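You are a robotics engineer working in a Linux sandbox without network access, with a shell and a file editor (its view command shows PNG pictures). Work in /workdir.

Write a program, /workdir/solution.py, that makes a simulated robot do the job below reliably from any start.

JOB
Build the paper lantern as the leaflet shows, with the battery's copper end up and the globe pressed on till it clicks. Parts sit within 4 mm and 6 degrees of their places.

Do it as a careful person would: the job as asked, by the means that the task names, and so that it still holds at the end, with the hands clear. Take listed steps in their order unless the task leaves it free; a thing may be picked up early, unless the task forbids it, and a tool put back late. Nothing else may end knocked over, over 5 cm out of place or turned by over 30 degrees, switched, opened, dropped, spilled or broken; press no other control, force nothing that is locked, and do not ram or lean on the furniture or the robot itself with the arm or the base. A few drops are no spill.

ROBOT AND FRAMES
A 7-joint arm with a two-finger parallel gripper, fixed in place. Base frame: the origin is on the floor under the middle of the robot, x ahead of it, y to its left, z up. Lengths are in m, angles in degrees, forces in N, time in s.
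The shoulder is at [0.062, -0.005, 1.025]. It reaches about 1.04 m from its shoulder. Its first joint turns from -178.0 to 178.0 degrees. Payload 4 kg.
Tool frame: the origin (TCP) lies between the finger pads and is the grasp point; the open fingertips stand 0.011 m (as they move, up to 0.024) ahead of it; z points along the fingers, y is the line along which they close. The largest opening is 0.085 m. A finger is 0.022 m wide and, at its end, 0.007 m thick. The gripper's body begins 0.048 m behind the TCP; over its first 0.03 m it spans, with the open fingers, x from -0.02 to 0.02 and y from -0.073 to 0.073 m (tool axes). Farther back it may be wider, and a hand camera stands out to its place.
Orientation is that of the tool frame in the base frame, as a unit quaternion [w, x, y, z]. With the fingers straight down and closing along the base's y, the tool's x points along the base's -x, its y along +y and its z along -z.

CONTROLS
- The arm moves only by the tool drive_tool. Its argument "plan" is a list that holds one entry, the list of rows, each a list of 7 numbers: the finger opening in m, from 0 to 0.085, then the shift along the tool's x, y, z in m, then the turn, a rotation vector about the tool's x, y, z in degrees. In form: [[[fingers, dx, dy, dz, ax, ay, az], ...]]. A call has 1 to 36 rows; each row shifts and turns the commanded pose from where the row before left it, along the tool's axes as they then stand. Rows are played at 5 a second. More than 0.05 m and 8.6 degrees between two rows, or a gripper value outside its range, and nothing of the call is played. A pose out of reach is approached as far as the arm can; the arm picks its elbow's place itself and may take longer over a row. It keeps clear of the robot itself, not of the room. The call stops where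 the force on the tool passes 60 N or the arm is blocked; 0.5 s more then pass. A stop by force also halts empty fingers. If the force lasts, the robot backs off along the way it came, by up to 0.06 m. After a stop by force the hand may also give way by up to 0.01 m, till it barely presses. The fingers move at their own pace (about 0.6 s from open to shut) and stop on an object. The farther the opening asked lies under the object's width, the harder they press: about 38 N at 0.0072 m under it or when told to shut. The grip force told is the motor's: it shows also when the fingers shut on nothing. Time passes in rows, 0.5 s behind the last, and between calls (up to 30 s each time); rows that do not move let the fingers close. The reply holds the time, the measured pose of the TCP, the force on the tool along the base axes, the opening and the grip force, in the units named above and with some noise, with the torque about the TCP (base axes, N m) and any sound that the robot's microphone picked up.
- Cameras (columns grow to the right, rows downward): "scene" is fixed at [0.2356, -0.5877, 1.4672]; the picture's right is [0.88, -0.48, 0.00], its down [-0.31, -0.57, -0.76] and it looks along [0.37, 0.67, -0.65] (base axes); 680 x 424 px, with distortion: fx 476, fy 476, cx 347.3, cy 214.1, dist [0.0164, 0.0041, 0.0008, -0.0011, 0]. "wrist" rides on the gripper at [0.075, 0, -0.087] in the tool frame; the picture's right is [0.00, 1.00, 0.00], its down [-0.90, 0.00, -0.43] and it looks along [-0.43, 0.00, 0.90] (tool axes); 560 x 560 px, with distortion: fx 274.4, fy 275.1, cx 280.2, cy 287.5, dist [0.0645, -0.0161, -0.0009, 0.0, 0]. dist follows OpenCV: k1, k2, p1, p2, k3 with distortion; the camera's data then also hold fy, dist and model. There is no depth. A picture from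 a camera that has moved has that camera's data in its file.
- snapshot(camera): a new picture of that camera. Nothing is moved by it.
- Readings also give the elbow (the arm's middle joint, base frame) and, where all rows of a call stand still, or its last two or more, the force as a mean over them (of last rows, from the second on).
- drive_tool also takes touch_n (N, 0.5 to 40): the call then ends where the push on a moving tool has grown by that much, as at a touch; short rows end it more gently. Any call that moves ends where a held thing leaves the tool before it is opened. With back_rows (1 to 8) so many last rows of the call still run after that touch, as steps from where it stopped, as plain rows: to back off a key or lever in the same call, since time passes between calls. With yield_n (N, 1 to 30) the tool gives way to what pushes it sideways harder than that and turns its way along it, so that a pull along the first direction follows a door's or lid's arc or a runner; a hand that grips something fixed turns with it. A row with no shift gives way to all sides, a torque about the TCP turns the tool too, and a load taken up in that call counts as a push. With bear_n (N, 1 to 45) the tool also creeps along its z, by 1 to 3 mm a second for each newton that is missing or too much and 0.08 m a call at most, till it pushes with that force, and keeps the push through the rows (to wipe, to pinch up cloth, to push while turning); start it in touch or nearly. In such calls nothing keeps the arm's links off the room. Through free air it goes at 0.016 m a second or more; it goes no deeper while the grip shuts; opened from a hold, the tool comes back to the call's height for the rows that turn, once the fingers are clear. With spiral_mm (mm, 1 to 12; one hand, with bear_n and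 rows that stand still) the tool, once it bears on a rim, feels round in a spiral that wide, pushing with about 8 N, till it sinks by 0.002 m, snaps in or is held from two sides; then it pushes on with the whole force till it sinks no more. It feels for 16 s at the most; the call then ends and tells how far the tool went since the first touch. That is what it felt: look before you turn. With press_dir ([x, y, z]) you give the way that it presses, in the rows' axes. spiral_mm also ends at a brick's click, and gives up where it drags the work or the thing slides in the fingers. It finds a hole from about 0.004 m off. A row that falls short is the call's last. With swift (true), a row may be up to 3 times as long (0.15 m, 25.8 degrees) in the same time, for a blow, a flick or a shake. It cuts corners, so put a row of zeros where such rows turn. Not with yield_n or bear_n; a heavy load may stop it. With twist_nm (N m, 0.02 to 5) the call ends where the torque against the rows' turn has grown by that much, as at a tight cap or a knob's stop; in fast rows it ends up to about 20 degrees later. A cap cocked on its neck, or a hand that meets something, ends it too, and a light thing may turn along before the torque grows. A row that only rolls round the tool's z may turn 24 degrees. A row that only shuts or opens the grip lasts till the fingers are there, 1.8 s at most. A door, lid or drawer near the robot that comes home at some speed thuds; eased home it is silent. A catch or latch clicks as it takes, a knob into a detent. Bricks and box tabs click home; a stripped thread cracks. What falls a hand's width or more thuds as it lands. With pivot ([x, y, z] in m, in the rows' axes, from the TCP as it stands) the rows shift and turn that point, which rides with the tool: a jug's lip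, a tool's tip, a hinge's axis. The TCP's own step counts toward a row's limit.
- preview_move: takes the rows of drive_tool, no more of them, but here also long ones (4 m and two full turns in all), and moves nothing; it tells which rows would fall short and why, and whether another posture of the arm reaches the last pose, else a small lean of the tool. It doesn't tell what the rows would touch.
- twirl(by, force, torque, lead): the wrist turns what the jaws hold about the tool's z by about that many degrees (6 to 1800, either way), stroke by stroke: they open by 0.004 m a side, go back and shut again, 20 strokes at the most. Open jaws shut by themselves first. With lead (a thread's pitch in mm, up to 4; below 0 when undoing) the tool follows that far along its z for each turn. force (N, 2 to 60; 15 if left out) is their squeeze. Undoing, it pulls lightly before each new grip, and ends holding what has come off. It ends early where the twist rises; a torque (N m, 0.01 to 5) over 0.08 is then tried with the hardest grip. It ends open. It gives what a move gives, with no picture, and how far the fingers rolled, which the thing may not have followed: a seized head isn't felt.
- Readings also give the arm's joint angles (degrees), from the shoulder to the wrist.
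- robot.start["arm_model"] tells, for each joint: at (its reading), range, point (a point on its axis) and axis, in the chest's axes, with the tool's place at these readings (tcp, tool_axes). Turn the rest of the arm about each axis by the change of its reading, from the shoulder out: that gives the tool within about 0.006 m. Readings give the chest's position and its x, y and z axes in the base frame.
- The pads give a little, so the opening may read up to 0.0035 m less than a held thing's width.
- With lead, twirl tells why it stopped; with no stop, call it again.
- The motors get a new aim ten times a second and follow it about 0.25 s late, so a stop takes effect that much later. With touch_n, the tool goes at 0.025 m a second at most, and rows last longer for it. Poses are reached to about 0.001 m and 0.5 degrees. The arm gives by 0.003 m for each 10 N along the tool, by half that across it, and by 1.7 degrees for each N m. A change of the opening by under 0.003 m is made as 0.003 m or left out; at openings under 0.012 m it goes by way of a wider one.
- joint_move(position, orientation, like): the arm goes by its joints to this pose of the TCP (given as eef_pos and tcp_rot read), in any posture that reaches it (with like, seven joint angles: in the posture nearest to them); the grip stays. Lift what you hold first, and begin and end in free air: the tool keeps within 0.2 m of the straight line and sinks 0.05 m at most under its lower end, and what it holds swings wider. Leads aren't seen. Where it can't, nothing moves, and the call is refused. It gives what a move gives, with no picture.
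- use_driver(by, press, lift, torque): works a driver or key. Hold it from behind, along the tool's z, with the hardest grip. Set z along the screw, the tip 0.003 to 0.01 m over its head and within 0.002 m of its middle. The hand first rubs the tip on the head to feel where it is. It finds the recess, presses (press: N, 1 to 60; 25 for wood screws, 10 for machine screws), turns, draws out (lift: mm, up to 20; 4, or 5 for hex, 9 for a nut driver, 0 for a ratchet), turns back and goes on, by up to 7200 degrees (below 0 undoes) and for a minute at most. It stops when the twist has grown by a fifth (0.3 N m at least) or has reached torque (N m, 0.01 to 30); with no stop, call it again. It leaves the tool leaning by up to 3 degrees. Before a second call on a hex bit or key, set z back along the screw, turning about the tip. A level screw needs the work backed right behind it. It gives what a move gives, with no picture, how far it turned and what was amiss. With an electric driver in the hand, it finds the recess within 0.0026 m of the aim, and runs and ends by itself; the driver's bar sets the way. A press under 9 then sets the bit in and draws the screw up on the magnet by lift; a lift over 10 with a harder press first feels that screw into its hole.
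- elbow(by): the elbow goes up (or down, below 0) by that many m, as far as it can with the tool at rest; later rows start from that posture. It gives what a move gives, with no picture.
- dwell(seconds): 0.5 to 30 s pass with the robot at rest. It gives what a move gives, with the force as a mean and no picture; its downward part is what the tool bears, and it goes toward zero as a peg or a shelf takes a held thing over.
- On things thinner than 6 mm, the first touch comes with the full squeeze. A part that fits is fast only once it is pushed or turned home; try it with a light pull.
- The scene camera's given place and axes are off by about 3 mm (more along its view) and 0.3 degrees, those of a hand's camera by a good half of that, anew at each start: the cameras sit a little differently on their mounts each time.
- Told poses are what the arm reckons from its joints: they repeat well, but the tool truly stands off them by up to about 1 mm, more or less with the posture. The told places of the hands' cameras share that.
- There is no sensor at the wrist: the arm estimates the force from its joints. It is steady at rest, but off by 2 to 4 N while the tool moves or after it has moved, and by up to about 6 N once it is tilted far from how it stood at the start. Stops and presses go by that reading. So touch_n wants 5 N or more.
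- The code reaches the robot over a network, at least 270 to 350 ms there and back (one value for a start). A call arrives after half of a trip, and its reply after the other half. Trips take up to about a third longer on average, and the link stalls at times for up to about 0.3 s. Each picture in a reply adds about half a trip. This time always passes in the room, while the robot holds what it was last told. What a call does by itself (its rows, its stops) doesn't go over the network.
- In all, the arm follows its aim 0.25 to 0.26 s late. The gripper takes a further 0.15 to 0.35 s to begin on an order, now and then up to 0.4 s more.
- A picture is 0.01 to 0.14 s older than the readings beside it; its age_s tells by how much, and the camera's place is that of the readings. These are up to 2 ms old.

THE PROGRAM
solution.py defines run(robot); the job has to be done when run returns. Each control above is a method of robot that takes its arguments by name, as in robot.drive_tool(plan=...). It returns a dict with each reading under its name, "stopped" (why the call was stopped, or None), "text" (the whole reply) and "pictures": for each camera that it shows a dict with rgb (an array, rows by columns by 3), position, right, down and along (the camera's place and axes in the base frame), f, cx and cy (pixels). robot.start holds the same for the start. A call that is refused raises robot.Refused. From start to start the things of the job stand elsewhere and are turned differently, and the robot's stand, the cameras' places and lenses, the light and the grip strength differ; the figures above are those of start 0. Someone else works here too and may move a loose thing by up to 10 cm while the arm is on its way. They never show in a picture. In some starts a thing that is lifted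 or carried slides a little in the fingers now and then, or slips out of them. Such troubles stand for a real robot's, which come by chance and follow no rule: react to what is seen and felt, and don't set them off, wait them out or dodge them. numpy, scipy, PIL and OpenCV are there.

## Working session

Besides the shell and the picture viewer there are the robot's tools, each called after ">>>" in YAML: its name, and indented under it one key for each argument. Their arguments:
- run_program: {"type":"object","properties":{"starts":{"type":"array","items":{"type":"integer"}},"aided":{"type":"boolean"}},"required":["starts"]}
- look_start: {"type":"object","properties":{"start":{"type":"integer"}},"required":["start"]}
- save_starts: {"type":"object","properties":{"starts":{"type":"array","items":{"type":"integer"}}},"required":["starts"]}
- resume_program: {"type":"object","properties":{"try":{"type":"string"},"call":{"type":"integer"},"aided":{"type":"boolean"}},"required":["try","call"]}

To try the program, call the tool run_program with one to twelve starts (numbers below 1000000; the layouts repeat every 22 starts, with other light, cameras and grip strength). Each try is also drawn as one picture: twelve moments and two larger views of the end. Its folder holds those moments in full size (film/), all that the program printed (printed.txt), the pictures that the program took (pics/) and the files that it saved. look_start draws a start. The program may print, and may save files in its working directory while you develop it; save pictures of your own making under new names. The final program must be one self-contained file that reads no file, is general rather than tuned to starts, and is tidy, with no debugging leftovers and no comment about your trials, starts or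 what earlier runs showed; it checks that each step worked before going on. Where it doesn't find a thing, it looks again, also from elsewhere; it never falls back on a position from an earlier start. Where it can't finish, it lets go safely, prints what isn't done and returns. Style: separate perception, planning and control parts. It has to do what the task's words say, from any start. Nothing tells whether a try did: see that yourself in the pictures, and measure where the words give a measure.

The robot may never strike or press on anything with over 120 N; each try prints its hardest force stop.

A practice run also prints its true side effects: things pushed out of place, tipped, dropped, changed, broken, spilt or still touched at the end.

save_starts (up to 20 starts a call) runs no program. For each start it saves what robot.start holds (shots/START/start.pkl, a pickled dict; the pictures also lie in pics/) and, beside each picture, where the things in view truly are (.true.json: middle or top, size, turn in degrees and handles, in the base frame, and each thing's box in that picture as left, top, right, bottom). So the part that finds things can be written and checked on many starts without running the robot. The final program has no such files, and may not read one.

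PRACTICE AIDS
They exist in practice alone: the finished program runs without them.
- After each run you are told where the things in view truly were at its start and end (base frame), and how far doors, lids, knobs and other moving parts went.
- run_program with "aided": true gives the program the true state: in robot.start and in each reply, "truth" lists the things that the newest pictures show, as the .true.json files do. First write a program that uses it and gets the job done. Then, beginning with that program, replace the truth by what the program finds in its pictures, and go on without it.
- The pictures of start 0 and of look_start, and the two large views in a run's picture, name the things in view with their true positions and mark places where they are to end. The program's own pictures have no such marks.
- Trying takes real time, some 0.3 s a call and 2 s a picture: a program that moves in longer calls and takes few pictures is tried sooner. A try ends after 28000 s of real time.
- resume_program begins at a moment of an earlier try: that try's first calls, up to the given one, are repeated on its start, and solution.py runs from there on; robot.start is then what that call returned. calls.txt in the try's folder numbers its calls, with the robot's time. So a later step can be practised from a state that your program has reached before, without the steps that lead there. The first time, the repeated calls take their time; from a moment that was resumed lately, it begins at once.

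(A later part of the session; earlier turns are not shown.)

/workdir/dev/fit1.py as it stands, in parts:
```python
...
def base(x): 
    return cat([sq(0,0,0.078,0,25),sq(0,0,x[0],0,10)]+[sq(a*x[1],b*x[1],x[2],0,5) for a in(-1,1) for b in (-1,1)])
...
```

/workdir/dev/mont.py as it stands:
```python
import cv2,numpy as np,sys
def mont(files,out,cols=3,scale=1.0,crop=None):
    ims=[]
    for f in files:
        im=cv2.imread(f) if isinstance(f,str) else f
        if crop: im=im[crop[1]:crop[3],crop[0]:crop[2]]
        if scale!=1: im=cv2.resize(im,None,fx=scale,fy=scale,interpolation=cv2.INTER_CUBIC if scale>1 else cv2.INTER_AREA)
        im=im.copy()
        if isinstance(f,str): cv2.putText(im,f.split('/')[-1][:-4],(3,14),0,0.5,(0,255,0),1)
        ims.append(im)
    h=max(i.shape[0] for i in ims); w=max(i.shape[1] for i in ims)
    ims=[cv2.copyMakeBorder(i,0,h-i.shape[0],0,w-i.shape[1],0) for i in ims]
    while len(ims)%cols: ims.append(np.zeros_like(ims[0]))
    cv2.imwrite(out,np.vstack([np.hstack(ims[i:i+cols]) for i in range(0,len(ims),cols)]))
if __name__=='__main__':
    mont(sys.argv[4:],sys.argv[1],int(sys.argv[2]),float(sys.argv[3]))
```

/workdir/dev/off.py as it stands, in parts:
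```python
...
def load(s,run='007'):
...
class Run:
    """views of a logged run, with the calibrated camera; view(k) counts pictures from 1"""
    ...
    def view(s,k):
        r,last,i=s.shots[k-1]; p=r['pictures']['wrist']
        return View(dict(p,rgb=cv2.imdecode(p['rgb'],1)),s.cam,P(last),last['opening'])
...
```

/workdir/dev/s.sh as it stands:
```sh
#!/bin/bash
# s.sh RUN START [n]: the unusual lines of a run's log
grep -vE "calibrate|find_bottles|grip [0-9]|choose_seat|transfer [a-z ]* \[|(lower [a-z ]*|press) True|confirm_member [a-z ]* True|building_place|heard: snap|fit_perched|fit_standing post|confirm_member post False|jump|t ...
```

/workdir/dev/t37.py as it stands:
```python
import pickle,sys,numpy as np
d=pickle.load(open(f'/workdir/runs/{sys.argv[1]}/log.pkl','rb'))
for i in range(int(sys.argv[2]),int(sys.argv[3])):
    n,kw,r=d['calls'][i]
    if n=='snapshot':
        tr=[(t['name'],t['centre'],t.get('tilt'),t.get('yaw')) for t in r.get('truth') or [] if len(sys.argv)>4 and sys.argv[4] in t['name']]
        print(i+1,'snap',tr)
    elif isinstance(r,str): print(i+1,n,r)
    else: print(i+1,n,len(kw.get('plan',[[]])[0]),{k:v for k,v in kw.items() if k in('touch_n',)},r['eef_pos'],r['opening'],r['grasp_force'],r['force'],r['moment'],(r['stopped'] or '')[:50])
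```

```bash
cd /workdir && cat > dev/chk.py <<'E'
"""last true pose of each part relative to the base, from aided logs"""
import pickle,sys,glob,numpy as np
for f in sorted(glob.glob(f'/workdir/runs/{sys.argv[1]}_*/log.pkl')):
    d=pickle.load(open(f,'rb')); base=None; last={}
    for n,kw,r in d['calls']:
        if n!='snapshot' or not r.get('truth'): continue
        for t in r['truth']:
            if t['name']=='lantern base': base=t
        if base is None: continue
        for t in r['truth']:
            if t['name'] in('lamp holder','battery','lamp globe','grooved post','paper panel','top frame','lantern lid'):
                z=complex(*(np.array(t['centre'][:2])-base['centre'][:2]))*np.exp(-1j*np.radians(base['yaw']))*1e3
                if max(abs(z.real),abs(z.imag))<70:
                    key=(t['name'],round(z.real/55),round(z.imag/55)) if t['name'] in('grooved post','paper panel') else (t['name'],0,0)
                    want={'lamp holder':0.774,'battery':0.791,'lamp globe':0.8235,'grooved post':0.823,'paper panel':0.831,'top frame':0.899,'lantern lid':0.917}[t['name']]
                    yaw=(t['yaw']-base['yaw']+45)%90-45
                    if t['name']=='grooved post': yaw=(t['yaw']-base['yaw']-(np.degrees(np.angle(z))+135)+180)%360-180
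                    if t['name'] in('battery','lamp globe'): yaw=0
                    if abs(t['centre'][2]-want)<0.03: last[key]=(abs(z-55*complex(*key[1:])),(t['centre'][2]-want)*1e3,t['tilt'],yaw)
    a=np.abs(np.array(list(last.values()))); ks=list(last)
    print(f.split('/')[-2],len(last),'parts; worst xy,z,tilt,yaw:',[(round(float(a[:,i].max()),1),ks[a[:,i].argmax()][0].split()[-1]) for i in range(4)])
E
python3 dev/chk.py 028; python3 dev/chk.py 029; for s in 68 69 70 71 72 73; do echo == $s; dev/s.sh 029 $s 12 140 | grep -v "left the tool.* z 0.88[56]"; done
```

```text
028_start51 13 parts; worst xy,z,tilt,yaw: [(1.4, 'panel'), (1.0, 'holder'), (0.0, 'holder'), (1.0, 'lid')]
028_start63 13 parts; worst xy,z,tilt,yaw: [(1.4, 'lid'), (1.0, 'holder'), (0.0, 'holder'), (0.5, 'post')]
028_start64 13 parts; worst xy,z,tilt,yaw: [(2.0, 'panel'), (1.0, 'holder'), (0.0, 'holder'), (1.1, 'post')]
028_start65 13 parts; worst xy,z,tilt,yaw: [(1.9, 'panel'), (1.0, 'holder'), (0.0, 'holder'), (1.0, 'panel')]
028_start66 13 parts; worst xy,z,tilt,yaw: [(1.0, 'battery'), (1.0, 'holder'), (0.0, 'holder'), (1.1, 'post')]
028_start67 13 parts; worst xy,z,tilt,yaw: [(1.4, 'panel'), (1.0, 'holder'), (0.0, 'holder'), (1.0, 'post')]
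029_start68 13 parts; worst xy,z,tilt,yaw: [(1.7, 'panel'), (1.0, 'holder'), (0.0, 'holder'), (1.0, 'holder')]
029_start69 13 parts; worst xy,z,tilt,yaw: [(2.1, 'panel'), (1.0, 'holder'), (0.0, 'holder'), (1.0, 'panel')]
029_start70 13 parts; worst xy,z,tilt,yaw: [(1.5, 'post'), (1.0, 'holder'), (0.0, 'holder'), (1.1, 'post')]
029_start71 13 parts; worst xy,z,tilt,yaw: [(1.7, 'post'), (1.0, 'holder'), (0.0, 'holder'), (1.2, 'post')]
029_start72 13 parts; worst xy,z,tilt,yaw: [(1.4, 'lid'), (1.0, 'holder'), (0.0, 'holder'), (1.0, 'panel')]
029_start73 13 parts; worst xy,z,tilt,yaw: [(1.4, 'battery'), (1.0, 'holder'), (0.0, 'holder'), (1.0, 'panel')]
== 68
[120 t298 p39] fit_held globe 0.65 by -1.7 0.0 -0.3 -7.1 0.1 0.1 SLID 
[157 t380 p51] fit_held globe 0.64 by 0.2 0.6 -0.2 -2.3 0.2 -0.0 SLID 
[249 t565 p74] fit_held post 0.69 by -0.1 0.5 2.3 0.1 0.1 -0.0 SLID 
== 69
[152 t374 p51] fit_resting base 0.48 moved -0.1 0.5 0.0 -0.0 -0.0 -0.1 
[157 t392 p52]    stop: stopped in row 2: it sank and bears again, or is held from two sides; the commanded pose is now the  z 0.8451
[174 t426 p53]    stop: stopped in row 4: the held thing left the tool; the commanded pose is now the measured one z 0.8797 stopped in row 4
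== 70
[118 t309 p39] fit_held globe 0.70 by -0.1 -0.0 -0.5 -3.8 0.1 -0.0 SLID 
[125 t328 p41]    stop: stopped in row 2: it sank and bears again, or is held from two sides; the commanded pose is now the  z 0.8429
== 71
[56 t152 p20]    stop: stopped in row 6: the held thing left the tool; the commanded pose is now the measured one z 0.8309 stopped in row 6:
[56 t152 p20] TROUBLE the battery is not in the fingers
[69 t177 p26] search battery 0.60 [0.57, 0.273, 0.764] lean 0 
[109 t275 p39] fit_held globe 0.57 by 0.6 0.0 -0.3 5.7 0.0 0.0 SLID 
[143 t355 p49] fit_resting globe 0.02 moved -0.0 0.0 -0.0 -0.0 -0.0 -0.0 
[143 t355 p49] TROUBLE the globe is no longer where it was
[156 t381 p55] fit_resting globe -0.02 moved 0.0 -0.0 0.0 0.0 0.0 0.0 
[156 t381 p55] search globe 0.57 [0.532, -0.167, 0.771] lean 0 
[174 t426 p61]    stop: stopped in row 2: it sank and bears again, or is held from two sides; the commanded pose is now the  z 0.8445
[257 t591 p83] fit_held post 0.68 by -0.4 0.0 2.8 0.0 -0.0 0.0 SLID 
[284 t651 p90] fit_held post 0.72 by -0.1 0.0 9.5 -0.1 -0.4 0.0 SLID 
== 72
== 73
[135 t356 p44]    stop: stopped in row 2: it sank and bears again, or is held from two sides; the commanded pose is now the  z 0.8445
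[150 t385 p45]    stop: stopped in row 4: the held thing left the tool; the commanded pose is now the measured one z 0.8795 stopped in row 4
[365 t850 p100] fit_resting lid 0.77 moved 0.8 1.2 -0.1 0.0 0.0 0.2 
```

>>> run_program:
  starts: [74,75,76,77,78,79]
  aided: true

```text
start 74: the program ran to its end; ended at 937 s after 406 calls; force stops 0; side effects: none; picture: runs/030_start74/film.png
truly, at the start (base frame, m): lantern base middle [0.669, 0.153, 0.753], turned -1.0 degrees; lamp holder middle [0.5, 0.145, 0.765], turned 152.0 degrees; battery middle [0.579, 0.033, 0.765], turned -175.0 degrees; grooved post middle [0.502, 0.379, 0.821], turned 75.0 degrees; paper panel middle [0.692, 0.427, 0.811], turned -5.0 degrees; grooved post middle [0.491, 0.337, 0.821], turned 165.0 degrees; paper panel middle [0.689, 0.39, 0.811], turned -5.0 degrees; grooved post middle [0.48, 0.294, 0.821], turned 75.0 degrees; paper panel middle [0.684, 0.339, 0.811], turned -5.0 degrees; grooved post middle [0.469, 0.252, 0.821], turned 165.0 degrees; paper panel middle [0.681, 0.296, 0.811], turned -5.0 degrees; top frame middle [0.766, -0.143, 0.75], turned 76.0 degrees; lantern lid middle [0.587, -0.142, 0.755], turned 22.0 degrees; lamp globe middle [0.474, -0.02, 0.763], turned 33.0 degrees; post stand middle [0.485, 0.316, 0.754], turned -105.0 degrees
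truly, at the end (base frame, m): lantern base middle [0.613, 0.134, 0.753], turned -1.0 degrees; grooved post middle [0.559, 0.19, 0.823], turned -91.0 degrees; paper panel middle [0.615, 0.19, 0.831], turned -1.0 degrees; paper panel middle [0.559, 0.136, 0.831], turned 89.0 degrees; grooved post middle [0.557, 0.08, 0.823], turned -2.0 degrees; grooved post middle [0.669, 0.189, 0.823], turned 179.0 degrees; top frame middle [0.613, 0.134, 0.899], turned -91.0 degrees; lantern lid middle [0.614, 0.134, 0.917], turned -1.0 degrees; post stand middle [0.486, 0.315, 0.754], turned -105.0 degrees
The lantern is built.

start 75: the program ran to its end; ended at 1074 s after 431 calls; force stops 0; side effects: none; picture: runs/030_start75/film.png
truly, at the start (base frame, m): lantern base middle [0.642, 0.128, 0.753], turned 164.0 degrees; lamp holder middle [0.452, 0.065, 0.765], turned 7.0 degrees; battery middle [0.38, 0.046, 0.765], turned 12.0 degrees; grooved post middle [0.411, 0.423, 0.821], turned 87.0 degrees; paper panel middle [0.544, 0.43, 0.811], turned 3.0 degrees; grooved post middle [0.409, 0.379, 0.821], turned 177.0 degrees; paper panel middle [0.546, 0.393, 0.811], turned 3.0 degrees; grooved post middle [0.406, 0.335, 0.821], turned 87.0 degrees; paper panel middle [0.548, 0.342, 0.811], turned 3.0 degrees; grooved post middle [0.404, 0.291, 0.821], turned 177.0 degrees; paper panel middle [0.55, 0.298, 0.811], turned 3.0 degrees; top frame middle [0.646, -0.073, 0.75], turned -93.0 degrees; lantern lid middle [0.447, -0.187, 0.755], turned -7.0 degrees; lamp globe middle [0.477, 0.165, 0.763], turned -140.0 degrees; post stand middle [0.407, 0.357, 0.754], turned -93.0 degrees; panel stand middle [0.547, 0.368, 0.753], turned -87.0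 degrees
truly, at the end (base frame, m): lantern base middle [0.588, 0.235, 0.753], turned 141.0 degrees; lamp holder middle [0.588, 0.236, 0.773], turned 141.0 degrees; grooved post middle [0.58, 0.312, 0.823], turned -129.0 degrees; paper panel middle [0.553, 0.193, 0.831], turned -39.0 degrees; grooved post middle [0.665, 0.243, 0.823], turned 141.0 degrees; paper panel middle [0.623, 0.277, 0.831], turned -39.0 degrees; grooved post middle [0.511, 0.227, 0.823], turned -39.0 degrees; paper panel middle [0.546, 0.269, 0.831], turned 51.0 degrees; grooved post middle [0.596, 0.158, 0.823], turned 51.0 degrees; paper panel middle [0.631, 0.2, 0.831], turned 51.0 degrees; top frame middle [0.502, 0.389, 0.777], turned -63.0 degrees; lantern lid middle [0.447, -0.187, 0.755], turned -7.0 degrees; lamp globe middle [0.588, 0.236, 0.824], turned 11.0 degrees
Not finished: the top frame is not to be found. Still to go in: top frame, lid.

start 76: the program ran to its end; ended at 983 s after 410 calls; force stops 0; side effects: none; picture: runs/030_start76/film.png
truly, at the start (base frame, m): lantern base middle [0.742, 0.022, 0.753], turned -1.0 degrees; lamp holder middle [0.621, 0.102, 0.765], turned 175.0 degrees; battery middle [0.599, 0.019, 0.765], turned 158.0 degrees; grooved post middle [0.521, 0.303, 0.821], turned 82.0 degrees; paper panel middle [0.643, 0.307, 0.811], turned 3.0 degrees; grooved post middle [0.514, 0.259, 0.821], turned 172.0 degrees; paper panel middle [0.645, 0.269, 0.811], turned 3.0 degrees; grooved post middle [0.508, 0.216, 0.821], turned 82.0 degrees; paper panel middle [0.647, 0.219, 0.811], turned 3.0 degrees; grooved post middle [0.502, 0.172, 0.821], turned 172.0 degrees; paper panel middle [0.65, 0.175, 0.811],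 turned 3.0 degrees; top frame middle [0.783, -0.216, 0.75], turned -156.0 degrees; lantern lid middle [0.558, -0.122, 0.755], turned -49.0 degrees; lamp globe middle [0.798, 0.198, 0.763], turned 132.0 degrees; post stand middle [0.511, 0.237, 0.754], turned -98.0 degrees; panel stand middle [0.646, 0.244, 0.753], turned -87.0 degrees
truly, at the end (base frame, m): lantern base middle [0.614, 0.044, 0.753], turned -14.0 degrees; grooved post middle [0.574, 0.111, 0.823], turned -104.0 degrees; paper panel middle [0.627, 0.098, 0.831], turned -13.0 degrees; grooved post middle [0.548, 0.004, 0.823], turned -14.0 degrees; paper panel middle [0.56, 0.058, 0.831], turned -104.0 degrees; grooved post middle [0.681, 0.085, 0.823], turned 167.0 degrees; top frame middle [0.615, 0.045, 0.899], turned -14.0 degrees; lantern lid middle [0.616, 0.045, 0.917], turned 166.0 degrees; post stand middle [0.511, 0.237, 0.754], turned -98.0 degrees; panel stand middle [0.646, 0.244, 0.753], turned -87.0 degrees
The lantern is built.

start 77: the program ran to its end; ended at 882 s after 386 calls; force stops 0; side effects: none; picture: runs/030_start77/film.png
truly, at the start (base frame, m): lantern base middle [0.693, 0.089, 0.753], turned -16.0 degrees; lamp holder middle [0.554, 0.017, 0.765], turned -124.0 degrees; battery middle [0.83, 0.104, 0.765], turned -173.0 degrees; grooved post middle [0.474, 0.327, 0.821], turned 95.0 degrees; paper panel middle [0.592, 0.376, 0.811], turned 1.0 degrees; grooved post middle [0.478, 0.283, 0.821], turned -175.0 degrees; paper panel middle [0.593, 0.339, 0.811], turned 1.0 degrees; grooved post middle [0.481, 0.239, 0.821], turned 95.0 degrees; paper panel middle [0.594, 0.288, 0.811], turned 1.0 degrees; grooved post middle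 [0.485, 0.196, 0.821], turned -175.0 degrees; paper panel middle [0.595, 0.244, 0.811], turned 1.0 degrees; top frame middle [0.686, -0.21, 0.75], turned 154.0 degrees; lantern lid middle [0.495, -0.1, 0.755], turned 2.0 degrees; lamp globe middle [0.537, 0.121, 0.763], turned 71.0 degrees; post stand middle [0.479, 0.261, 0.754], turned -85.0 degrees; panel stand middle [0.594, 0.314, 0.753], turned -89.0 degrees
truly, at the end (base frame, m): lantern base middle [0.626, 0.061, 0.753], turned -16.0 degrees; grooved post middle [0.589, 0.13, 0.823], turned -106.0 degrees; grooved post middle [0.558, 0.024, 0.823], turned -16.0 degrees; paper panel middle [0.573, 0.077, 0.831], turned 74.0 degrees; paper panel middle [0.642, 0.115, 0.831], turned -16.0 degrees; grooved post middle [0.695, 0.099, 0.823], turned 164.0 degrees; top frame middle [0.627, 0.062, 0.899], turned -106.0 degrees; lantern lid middle [0.627, 0.061, 0.917], turned -16.0 degrees; post stand middle [0.48, 0.261, 0.754], turned -86.0 degrees
The lantern is built.

start 78: the program ran to its end; ended at 909 s after 411 calls; force stops 0; side effects: none; picture: runs/030_start78/film.png
truly, at the start (base frame, m): lantern base middle [0.661, 0.16, 0.753], turned -1.0 degrees; lamp holder middle [0.52, 0.137, 0.765], turned 56.0 degrees; battery middle [0.46, 0.112, 0.765], turned -79.0 degrees; grooved post middle [0.419, 0.4, 0.821], turned 87.0 degrees; paper panel middle [0.549, 0.428, 0.811], turned -5.0 degrees; grooved post middle [0.417, 0.356, 0.821], turned 177.0 degrees; paper panel middle [0.546, 0.391, 0.811], turned -5.0 degrees; grooved post middle [0.414, 0.312, 0.821], turned 87.0 degrees; paper panel middle [0.542, 0.34, 0.811], turned -5.0 degrees; grooved post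 middle [0.411, 0.268, 0.821], turned 177.0 degrees; paper panel middle [0.538, 0.297, 0.811], turned -5.0 degrees; top frame middle [0.673, -0.045, 0.75], turned -150.0 degrees; lantern lid middle [0.463, -0.034, 0.755], turned -40.0 degrees; lamp globe middle [0.37, 0.188, 0.763], turned 79.0 degrees; post stand middle [0.415, 0.334, 0.754], turned -93.0 degrees
truly, at the end (base frame, m): lantern base middle [0.605, 0.16, 0.753], turned -2.0 degrees; grooved post middle [0.551, 0.217, 0.823], turned -92.0 degrees; paper panel middle [0.606, 0.216, 0.831], turned -2.0 degrees; grooved post middle [0.661, 0.214, 0.823], turned 178.0 degrees; paper panel middle [0.549, 0.163, 0.831], turned -92.0 degrees; grooved post middle [0.548, 0.107, 0.823], turned -1.0 degrees; top frame middle [0.605, 0.16, 0.899], turned -92.0 degrees; lantern lid middle [0.605, 0.161, 0.917], turned 179.0 degrees; post stand middle [0.415, 0.334, 0.754], turned -94.0 degrees
The lantern is built.

start 79: the program ran to its end; ended at 981 s after 427 calls; force stops 0; side effects: none; picture: runs/030_start79/film.png
truly, at the start (base frame, m): lantern base middle [0.748, 0.088, 0.753], turned 102.0 degrees; lamp holder middle [0.513, 0.035, 0.765], turned 80.0 degrees; battery middle [0.549, -0.229, 0.765], turned -122.0 degrees; grooved post middle [0.543, 0.373, 0.821], turned 87.0 degrees; paper panel middle [0.7, 0.374, 0.811], turned -7.0 degrees; grooved post middle [0.541, 0.329, 0.821], turned 177.0 degrees; paper panel middle [0.695, 0.336, 0.811], turned -7.0 degrees; grooved post middle [0.539, 0.285, 0.821], turned 87.0 degrees; paper panel middle [0.688, 0.286, 0.811], turned -7.0 degrees; grooved post middle [0.537, 0.241, 0.821], turned 177.0 degrees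; paper panel middle [0.683, 0.243, 0.811], turned -7.0 degrees; top frame middle [0.793, -0.18, 0.75], turned 26.0 degrees; lantern lid middle [0.526, -0.127, 0.755], turned -92.0 degrees; lamp globe middle [0.604, 0.135, 0.763], turned 18.0 degrees; pink conditioner bottle middle [0.53, -0.345, 0.798], turned -96.0 degrees; blue shampoo bottle middle [0.615, -0.39, 0.798], turned -85.0 degrees
truly, at the end (base frame, m): lantern base middle [0.621, 0.087, 0.753], turned 101.0 degrees; grooved post middle [0.556, 0.13, 0.823], turned -79.0 degrees; paper panel middle [0.609, 0.142, 0.831], turned 12.0 degrees; grooved post middle [0.664, 0.152, 0.823], turned -169.0 degrees; grooved post middle [0.578, 0.023, 0.823], turned 11.0 degrees; paper panel middle [0.567, 0.077, 0.831], turned 101.0 degrees; top frame middle [0.621, 0.087, 0.899], turned -168.0 degrees; lantern lid middle [0.621, 0.088, 0.917], turned 12.0 degrees; post stand middle [0.54, 0.307, 0.754], turned -93.0 degrees
The lantern is built.
```

```bash
cd /workdir && python3 dev/chk.py 030; for s in 74 76 77 78 79; do echo == $s; dev/s.sh 030 $s 12 140 | grep -v "left the tool.* z 0.8[78]"; done; echo == 75; dev/s.sh 030 75 34 150
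```

```text
030_start74 13 parts; worst xy,z,tilt,yaw: [(1.4, 'panel'), (1.0, 'holder'), (0.0, 'holder'), (1.0, 'post')]
030_start75 11 parts; worst xy,z,tilt,yaw: [(1.0, 'holder'), (1.0, 'holder'), (0.0, 'holder'), (0.1, 'post')]
030_start76 13 parts; worst xy,z,tilt,yaw: [(2.3, 'panel'), (1.0, 'holder'), (0.0, 'holder'), (1.0, 'panel')]
030_start77 13 parts; worst xy,z,tilt,yaw: [(1.4, 'panel'), (1.0, 'holder'), (0.0, 'holder'), (1.2, 'post')]
030_start78 13 parts; worst xy,z,tilt,yaw: [(2.1, 'panel'), (1.0, 'holder'), (0.0, 'holder'), (1.1, 'post')]
030_start79 13 parts; worst xy,z,tilt,yaw: [(1.8, 'panel'), (1.0, 'holder'), (0.0, 'holder'), (1.0, 'panel')]
== 74
[22 t59 p10] search stand with panels 0.48 [0.686, 0.365, 0.809] lean 0 (35s)
[116 t299 p38] fit_resting base 0.74 moved 1.4 0.3 -0.1 0.0 0.0 0.3 
[192 t463 p58] fit_held post 0.75 by -1.0 0.0 2.9 -0.0 0.5 -0.0 SLID 
[283 t658 p81] fit_held panel 1.00 by -0.7 0.0 3.7 0.0 0.0 0.1 SLID 
[321 t744 p89]    stop: stopped in row 6: the held thing left the tool; the commanded pose is now the measured one z 0.9107 stopped in row 6
[321 t744 p89] TROUBLE the panel is not in the fingers
[336 t773 p95] fit_standing panel 0.21 moved -0.2 -0.4 0.0 -3.1 -0.0 0.1 
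[336 t773 p95] fit_standing panel 0.21 moved -0.2 -0.1 0.0 -1.0 -0.0 0.1 
[336 t773 p95] fit_standing panel 0.26 moved 0.1 -1.3 0.1 -6.4 -0.0 -0.2 
[339 t784 p96] fit_standing panel 0.77 moved 0.9 1.2 0.1 0.6 -0.0 -0.1 
== 76
== 77
[216 t512 p65] fit_held post 0.66 by -0.4 0.0 3.5 -0.0 -0.0 0.0 SLID 
[286 t660 p82] fit_held panel 0.83 by -0.0 -0.0 6.2 0.0 -0.1 -0.1 SLID 
== 78
[35 t101 p15] fit_held holder 0.71 by -0.4 -0.1 4.9 -0.0 0.0 0.7 SLID 
[327 t721 p94] fit_held panel 0.79 by -0.1 -0.1 5.2 0.0 0.0 -0.1 SLID 
[370 t811 p104] fit_held top frame 0.72 by 0.5 -0.6 -1.7 0.1 0.1 -0.1 SLID 
[397 t870 p112] fit_held lid 0.71 by -5.0 0.7 -0.1 -0.0 0.2 -2.1 SLID 
== 79
[22 t56 p10] search stand with panels 0.49 [0.691, 0.312, 0.808] lean 0 (34s)
[146 t366 p48] fit_resting globe 0.02 moved 0.0 0.0 -0.0 0.0 -0.0 0.0 
[146 t366 p48] TROUBLE the globe is no longer where it was
[159 t393 p54] fit_resting globe 0.01 moved 0.1 0.0 0.0 -0.0 -0.0 0.0 
[159 t393 p54] search globe 0.58 [0.677, -0.326, 0.77] lean 0 
== 75
[90 t244 p31] fit_held globe 0.67 by 2.2 0.0 -1.3 3.1 0.1 -0.0 SLID 
[132 t334 p44] fit_held globe 0.64 by -0.4 -0.1 -0.2 3.2 0.2 0.0 SLID 
[137 t348 p45]    stop: stopped in row 2: it sank and bears again, or is held from two sides; the commanded pose is now the  z 0.8442
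[152 t378 p46]    stop: stopped in row 5: the held thing left the tool; the commanded pose is now the measured one z 0.8838 stopped in row 5: the held
[219 t514 p66] fit_held post 0.71 by -0.1 -0.1 2.2 0.0 -0.2 -0.0 SLID 
[306 t704 p86] fit_held panel 0.97 by -0.1 -0.6 2.6 -0.0 0.0 0.1 SLID 
[349 t797 p97] fit_held top frame 0.35 by -1.0 -0.0 8.0 -0.0 -1.0 -0.0 SLID 
[349 t797 p97] fit_resting base 0.07 moved 5.8 8.8 -0.0 -0.0 0.0 -0.2 
[349 t797 p97] TROUBLE the base is no longer where it was
[351 t802 p98] fit_held top frame 0.30 by -1.4 -0.6 11.3 -0.0 0.1 0.0 SLID 
[353 t805 p99] fit_held top frame 0.33 by 1.5 -0.5 9.7 0.0 0.4 0.2 SLID 
[355 t809 p100] fit_held top frame 0.38 by -0.9 -0.5 8.1 0.0 -0.2 0.0 SLID 
[357 t813 p101] fit_held top frame 0.33 by -0.1 0.0 -0.0 -0.0 -0.1 0.0 
[359 t817 p102] fit_held top frame 0.38 by -0.0 -0.0 0.0 -0.0 -0.0 -0.0 
[361 t821 p103] fit_held top frame 0.41 by -1.0 0.6 3.5 -0.0 0.0 0.0 SLID 
[361 t821 p103] fit_resting base -0.04 moved -0.3 0.9 -0.0 -0.0 -0.0 -0.1 (3s)
[361 t821 p103] search base 0.07 [0.57, 0.289, 0.753] lean 0 (27s)
[361 t821 p103] fit_resting panel stand 0.19 moved -6.9 -7.9 -0.0 0.0 -0.0 6.0 
[363 t855 p104] fit_held top frame 0.42 by -0.1 0.0 -0.4 0.0 -1.0 0.3 
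[363 t855 p104] fit_resting base 0.14 moved 6.1 10.3 -0.0 -0.0 0.0 -1.0 
[363 t855 p104] TROUBLE the base is no longer where it was
[365 t859 p105] fit_held top frame 0.43 by -0.1 0.6 9.7 -0.0 -0.4 0.1 SLID 
[367 t863 p106] fit_held top frame 0.44 by -0.0 0.0 0.0 -0.0 -0.1 -0.0 
[369 t867 p107] fit_held top frame 0.43 by 0.1 0.0 0.0 -0.0 -0.0 -0.1 
[371 t871 p108] fit_held top frame 0.30 by -0.1 0.0 0.0 -0.0 -0.2 -0.2 
[373 t875 p109] fit_held top frame 0.41 by -0.1 -0.6 -2.3 0.0 -0.3 -0.2 SLID 
[375 t879 p110] fit_held top frame 0.36 by -0.0 0.0 0.0 -0.0 -0.2 0.2 
[375 t879 p110] fit_resting base -0.03 moved -0.1 0.6 0.0 -0.0 -0.0 -0.0 
[375 t879 p110] search base 0.05 [0.445, -0.354, 0.753] lean 0 (15s)
[377 t901 p111] fit_held top frame 0.31 by 0.1 0.0 0.0 -0.0 0.2 0.2 
[377 t901 p111] fit_resting base 0.09 moved 0.4 6.2 -0.0 0.0 -0.0 6.0 
[377 t901 p111] TROUBLE the base is no longer where it was
[379 t906 p112] fit_held top frame 0.33 by 0.0 -0.0 0.0 -0.0 0.2 0.1 
[380 t908 p112]    stop: stopped in row 5: the held thing left the tool; the commanded pose is now the measured one z 1.0904 heard: thud stopped in ro
```

View /workdir/runs/030_start75/film.png

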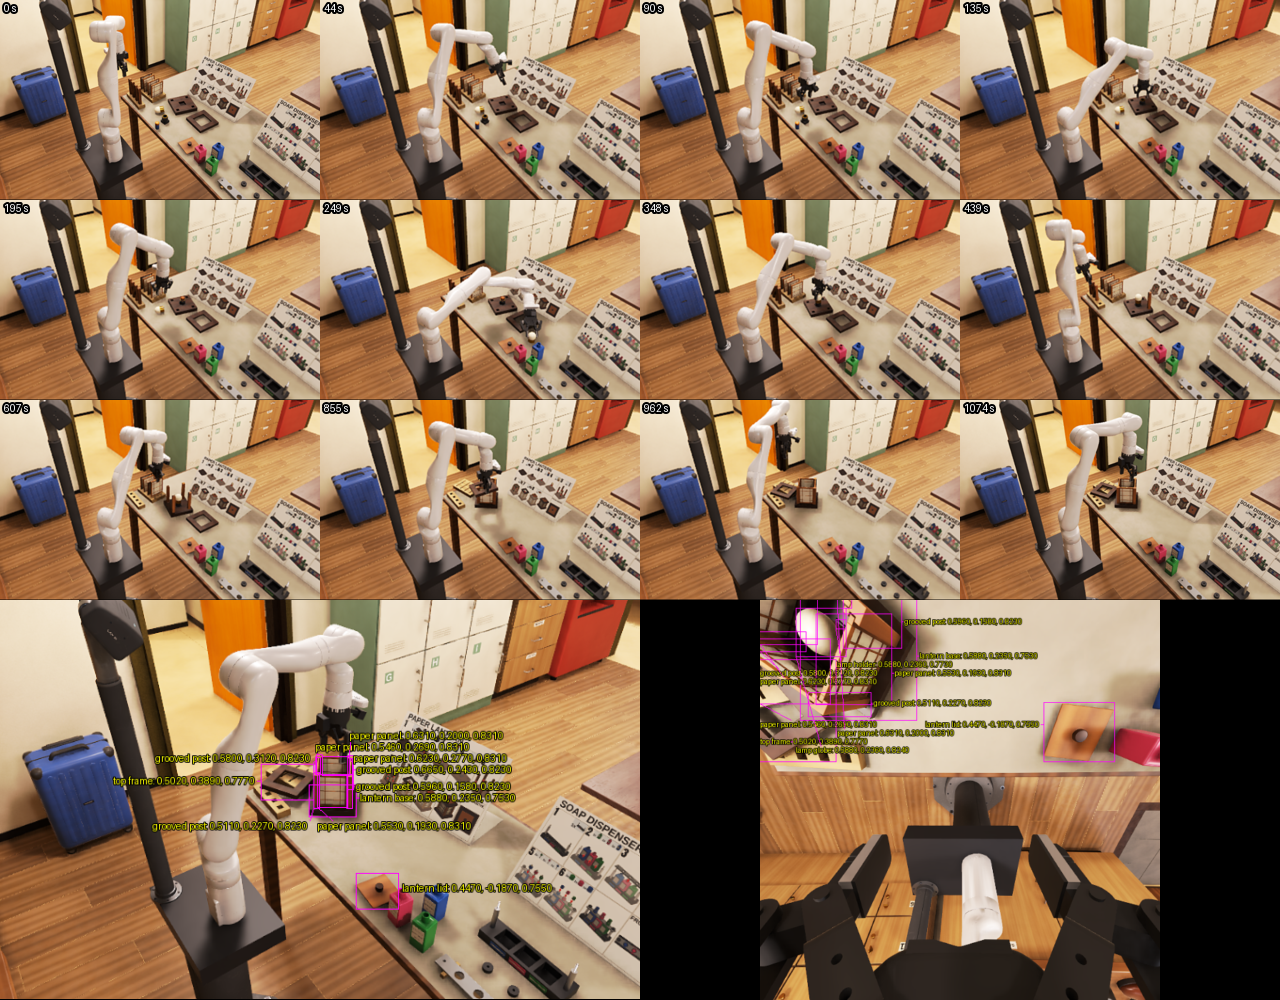

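```bash
cd /workdir && python3 dev/t37.py 030_start75 340 352 "r" | sed "s/('grooved post[^)]*), //g; s/('paper panel[^)]*), //g; s/('lamp[^)]*), //g" | cut -c1-230; python3 dev/t37.py 030_start75 352 381 "top frame" | grep -v "^3[5-7][0-9] drive" | cut -c1-100; cat > dev/t38.py <<'E'
exec(open('/workdir/dev/off.py').read())
R=Run('030_start75')
ims=[cv2.resize(R.view(k).image.astype(np.uint8)[...,::-1],(400,400)) for k in (96,97,98,101,103,111)]
cv2.imwrite('/tmp/a.png',np.vstack([np.hstack(ims[:3]),np.hstack(ims[3:])]))
E
python3 dev/t38.py
```

```text
341 drive_tool 2 {} [0.645, -0.1303, 0.8041] 0.0449 0.0 [1.6, -0.5, 0.2] [0.14, 0.32, 0.13] 
342 drive_tool 10 {'touch_n': 9} [0.6447, -0.1304, 0.7685] 0.0449 0.1 [0.9, -0.6, 0.6] [0.0, 0.23, 0.16] 
343 snap [('lantern base', [0.607, 0.129, 0.753], 0, 164.0), ('battery', [0.607, 0.13, 0.791], 0, 70.0), ('top frame', [0.646, -0.073, 0.75], 0, -93.0), ('lantern lid', [0.447, -0.187, 0.755], 0, -7.0), ('pink conditioner bottle',
344 drive_tool 3 {} [0.6442, -0.1306, 0.7685] 0.0449 0.1 [1.1, 0.6, 0.2] [-0.16, 0.18, 0.16] 
345 drive_tool 1 {} [0.6442, -0.1306, 0.7687] 0.0308 27.7 [1.3, -1.6, -0.1] [0.08, 0.32, 0.01] 
346 drive_tool 7 {} [0.6443, -0.131, 0.7985] 0.0308 28.0 [0.0, -0.5, -1.3] [-0.02, 0.14, -0.07] 
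347 snap [('lantern base', [0.607, 0.129, 0.753], 0, 164.0), ('battery', [0.607, 0.13, 0.791], 0, 70.0), ('top frame', [0.647, -0.072, 0.78], 0, -93.0), ('lantern lid', [0.447, -0.187, 0.755], 0, -7.0), ('pink conditioner bottle',
348 drive_tool 21 {} [0.485, 0.1018, 0.9629] 0.0325 28.1 [0.2, -3.6, 0.5] [0.02, 0.03, 0.05] 
349 snap [('lantern base', [0.588, 0.234, 0.753], 0, 141.0), ('battery', [0.589, 0.235, 0.791], 0, 48.0), ('top frame', [0.502, 0.155, 0.924], 15, -107.0), ('lantern lid', [0.447, -0.187, 0.755], 0, -7.0)]
350 drive_tool 14 {} [0.43, 0.3296, 1.1215] 0.0325 27.8 [0.3, 0.4, -2.1] [-0.1, 0.15, 0.02] 
351 snap [('lantern base', [0.588, 0.235, 0.753], 0, 141.0), ('battery', [0.588, 0.236, 0.791], 0, 47.0), ('top frame', [0.418, 0.385, 1.084], 22, -73.0), ('lantern lid', [0.447, -0.187, 0.755], 0, -7.0)]
352 drive_tool 10 {} [0.56, 0.2604, 1.0798] 0.0325 27.4 [0.8, -0.4, -1.2] [-0.14, 0.23, 0.1] 
353 snap [('top frame', [0.54, 0.315, 1.044], 32, -60.0)]
355 snap [('top frame', [0.596, 0.096, 1.045], 32, -95.0)]
357 snap [('top frame', [0.581, -0.138, 1.043], 30, -125.0)]
359 snap [('top frame', [0.44, -0.124, 1.064], 11, -101.0)]
361 snap [('top frame', [0.447, 0.106, 1.063], 10, -90.0)]
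363 snap [('top frame', [0.504, 0.157, 0.937], 12, -107.0)]
365 snap [('top frame', [0.417, 0.386, 1.084], 20, -72.0)]
367 snap [('top frame', [0.54, 0.315, 1.047], 31, -59.0)]
369 snap [('top frame', [0.594, 0.097, 1.046], 31, -93.0)]
371 snap [('top frame', [0.578, -0.135, 1.05], 28, -121.0)]
373 snap [('top frame', [0.441, -0.123, 1.069], 8, -100.0)]
375 snap [('top frame', [0.45, 0.107, 1.061], 8, -91.0)]
377 snap [('top frame', [0.506, 0.157, 0.94], 14, -108.0)]
379 snap [('top frame', [0.418, 0.388, 1.083], 23, -72.0)]
380 drive_tool 10 {} [0.5271, 0.2781, 1.0904] 0.0 22.8 [0.7, -1.4, 0.4] [0.1, 0.3, 0.06] stopped in 
381 drive_tool 1 {} [0.527, 0.278, 1.0903] 0.0852 0.1 [0.6, -1.4, 0.1] [0.09, 0.29, 0.06] 
```

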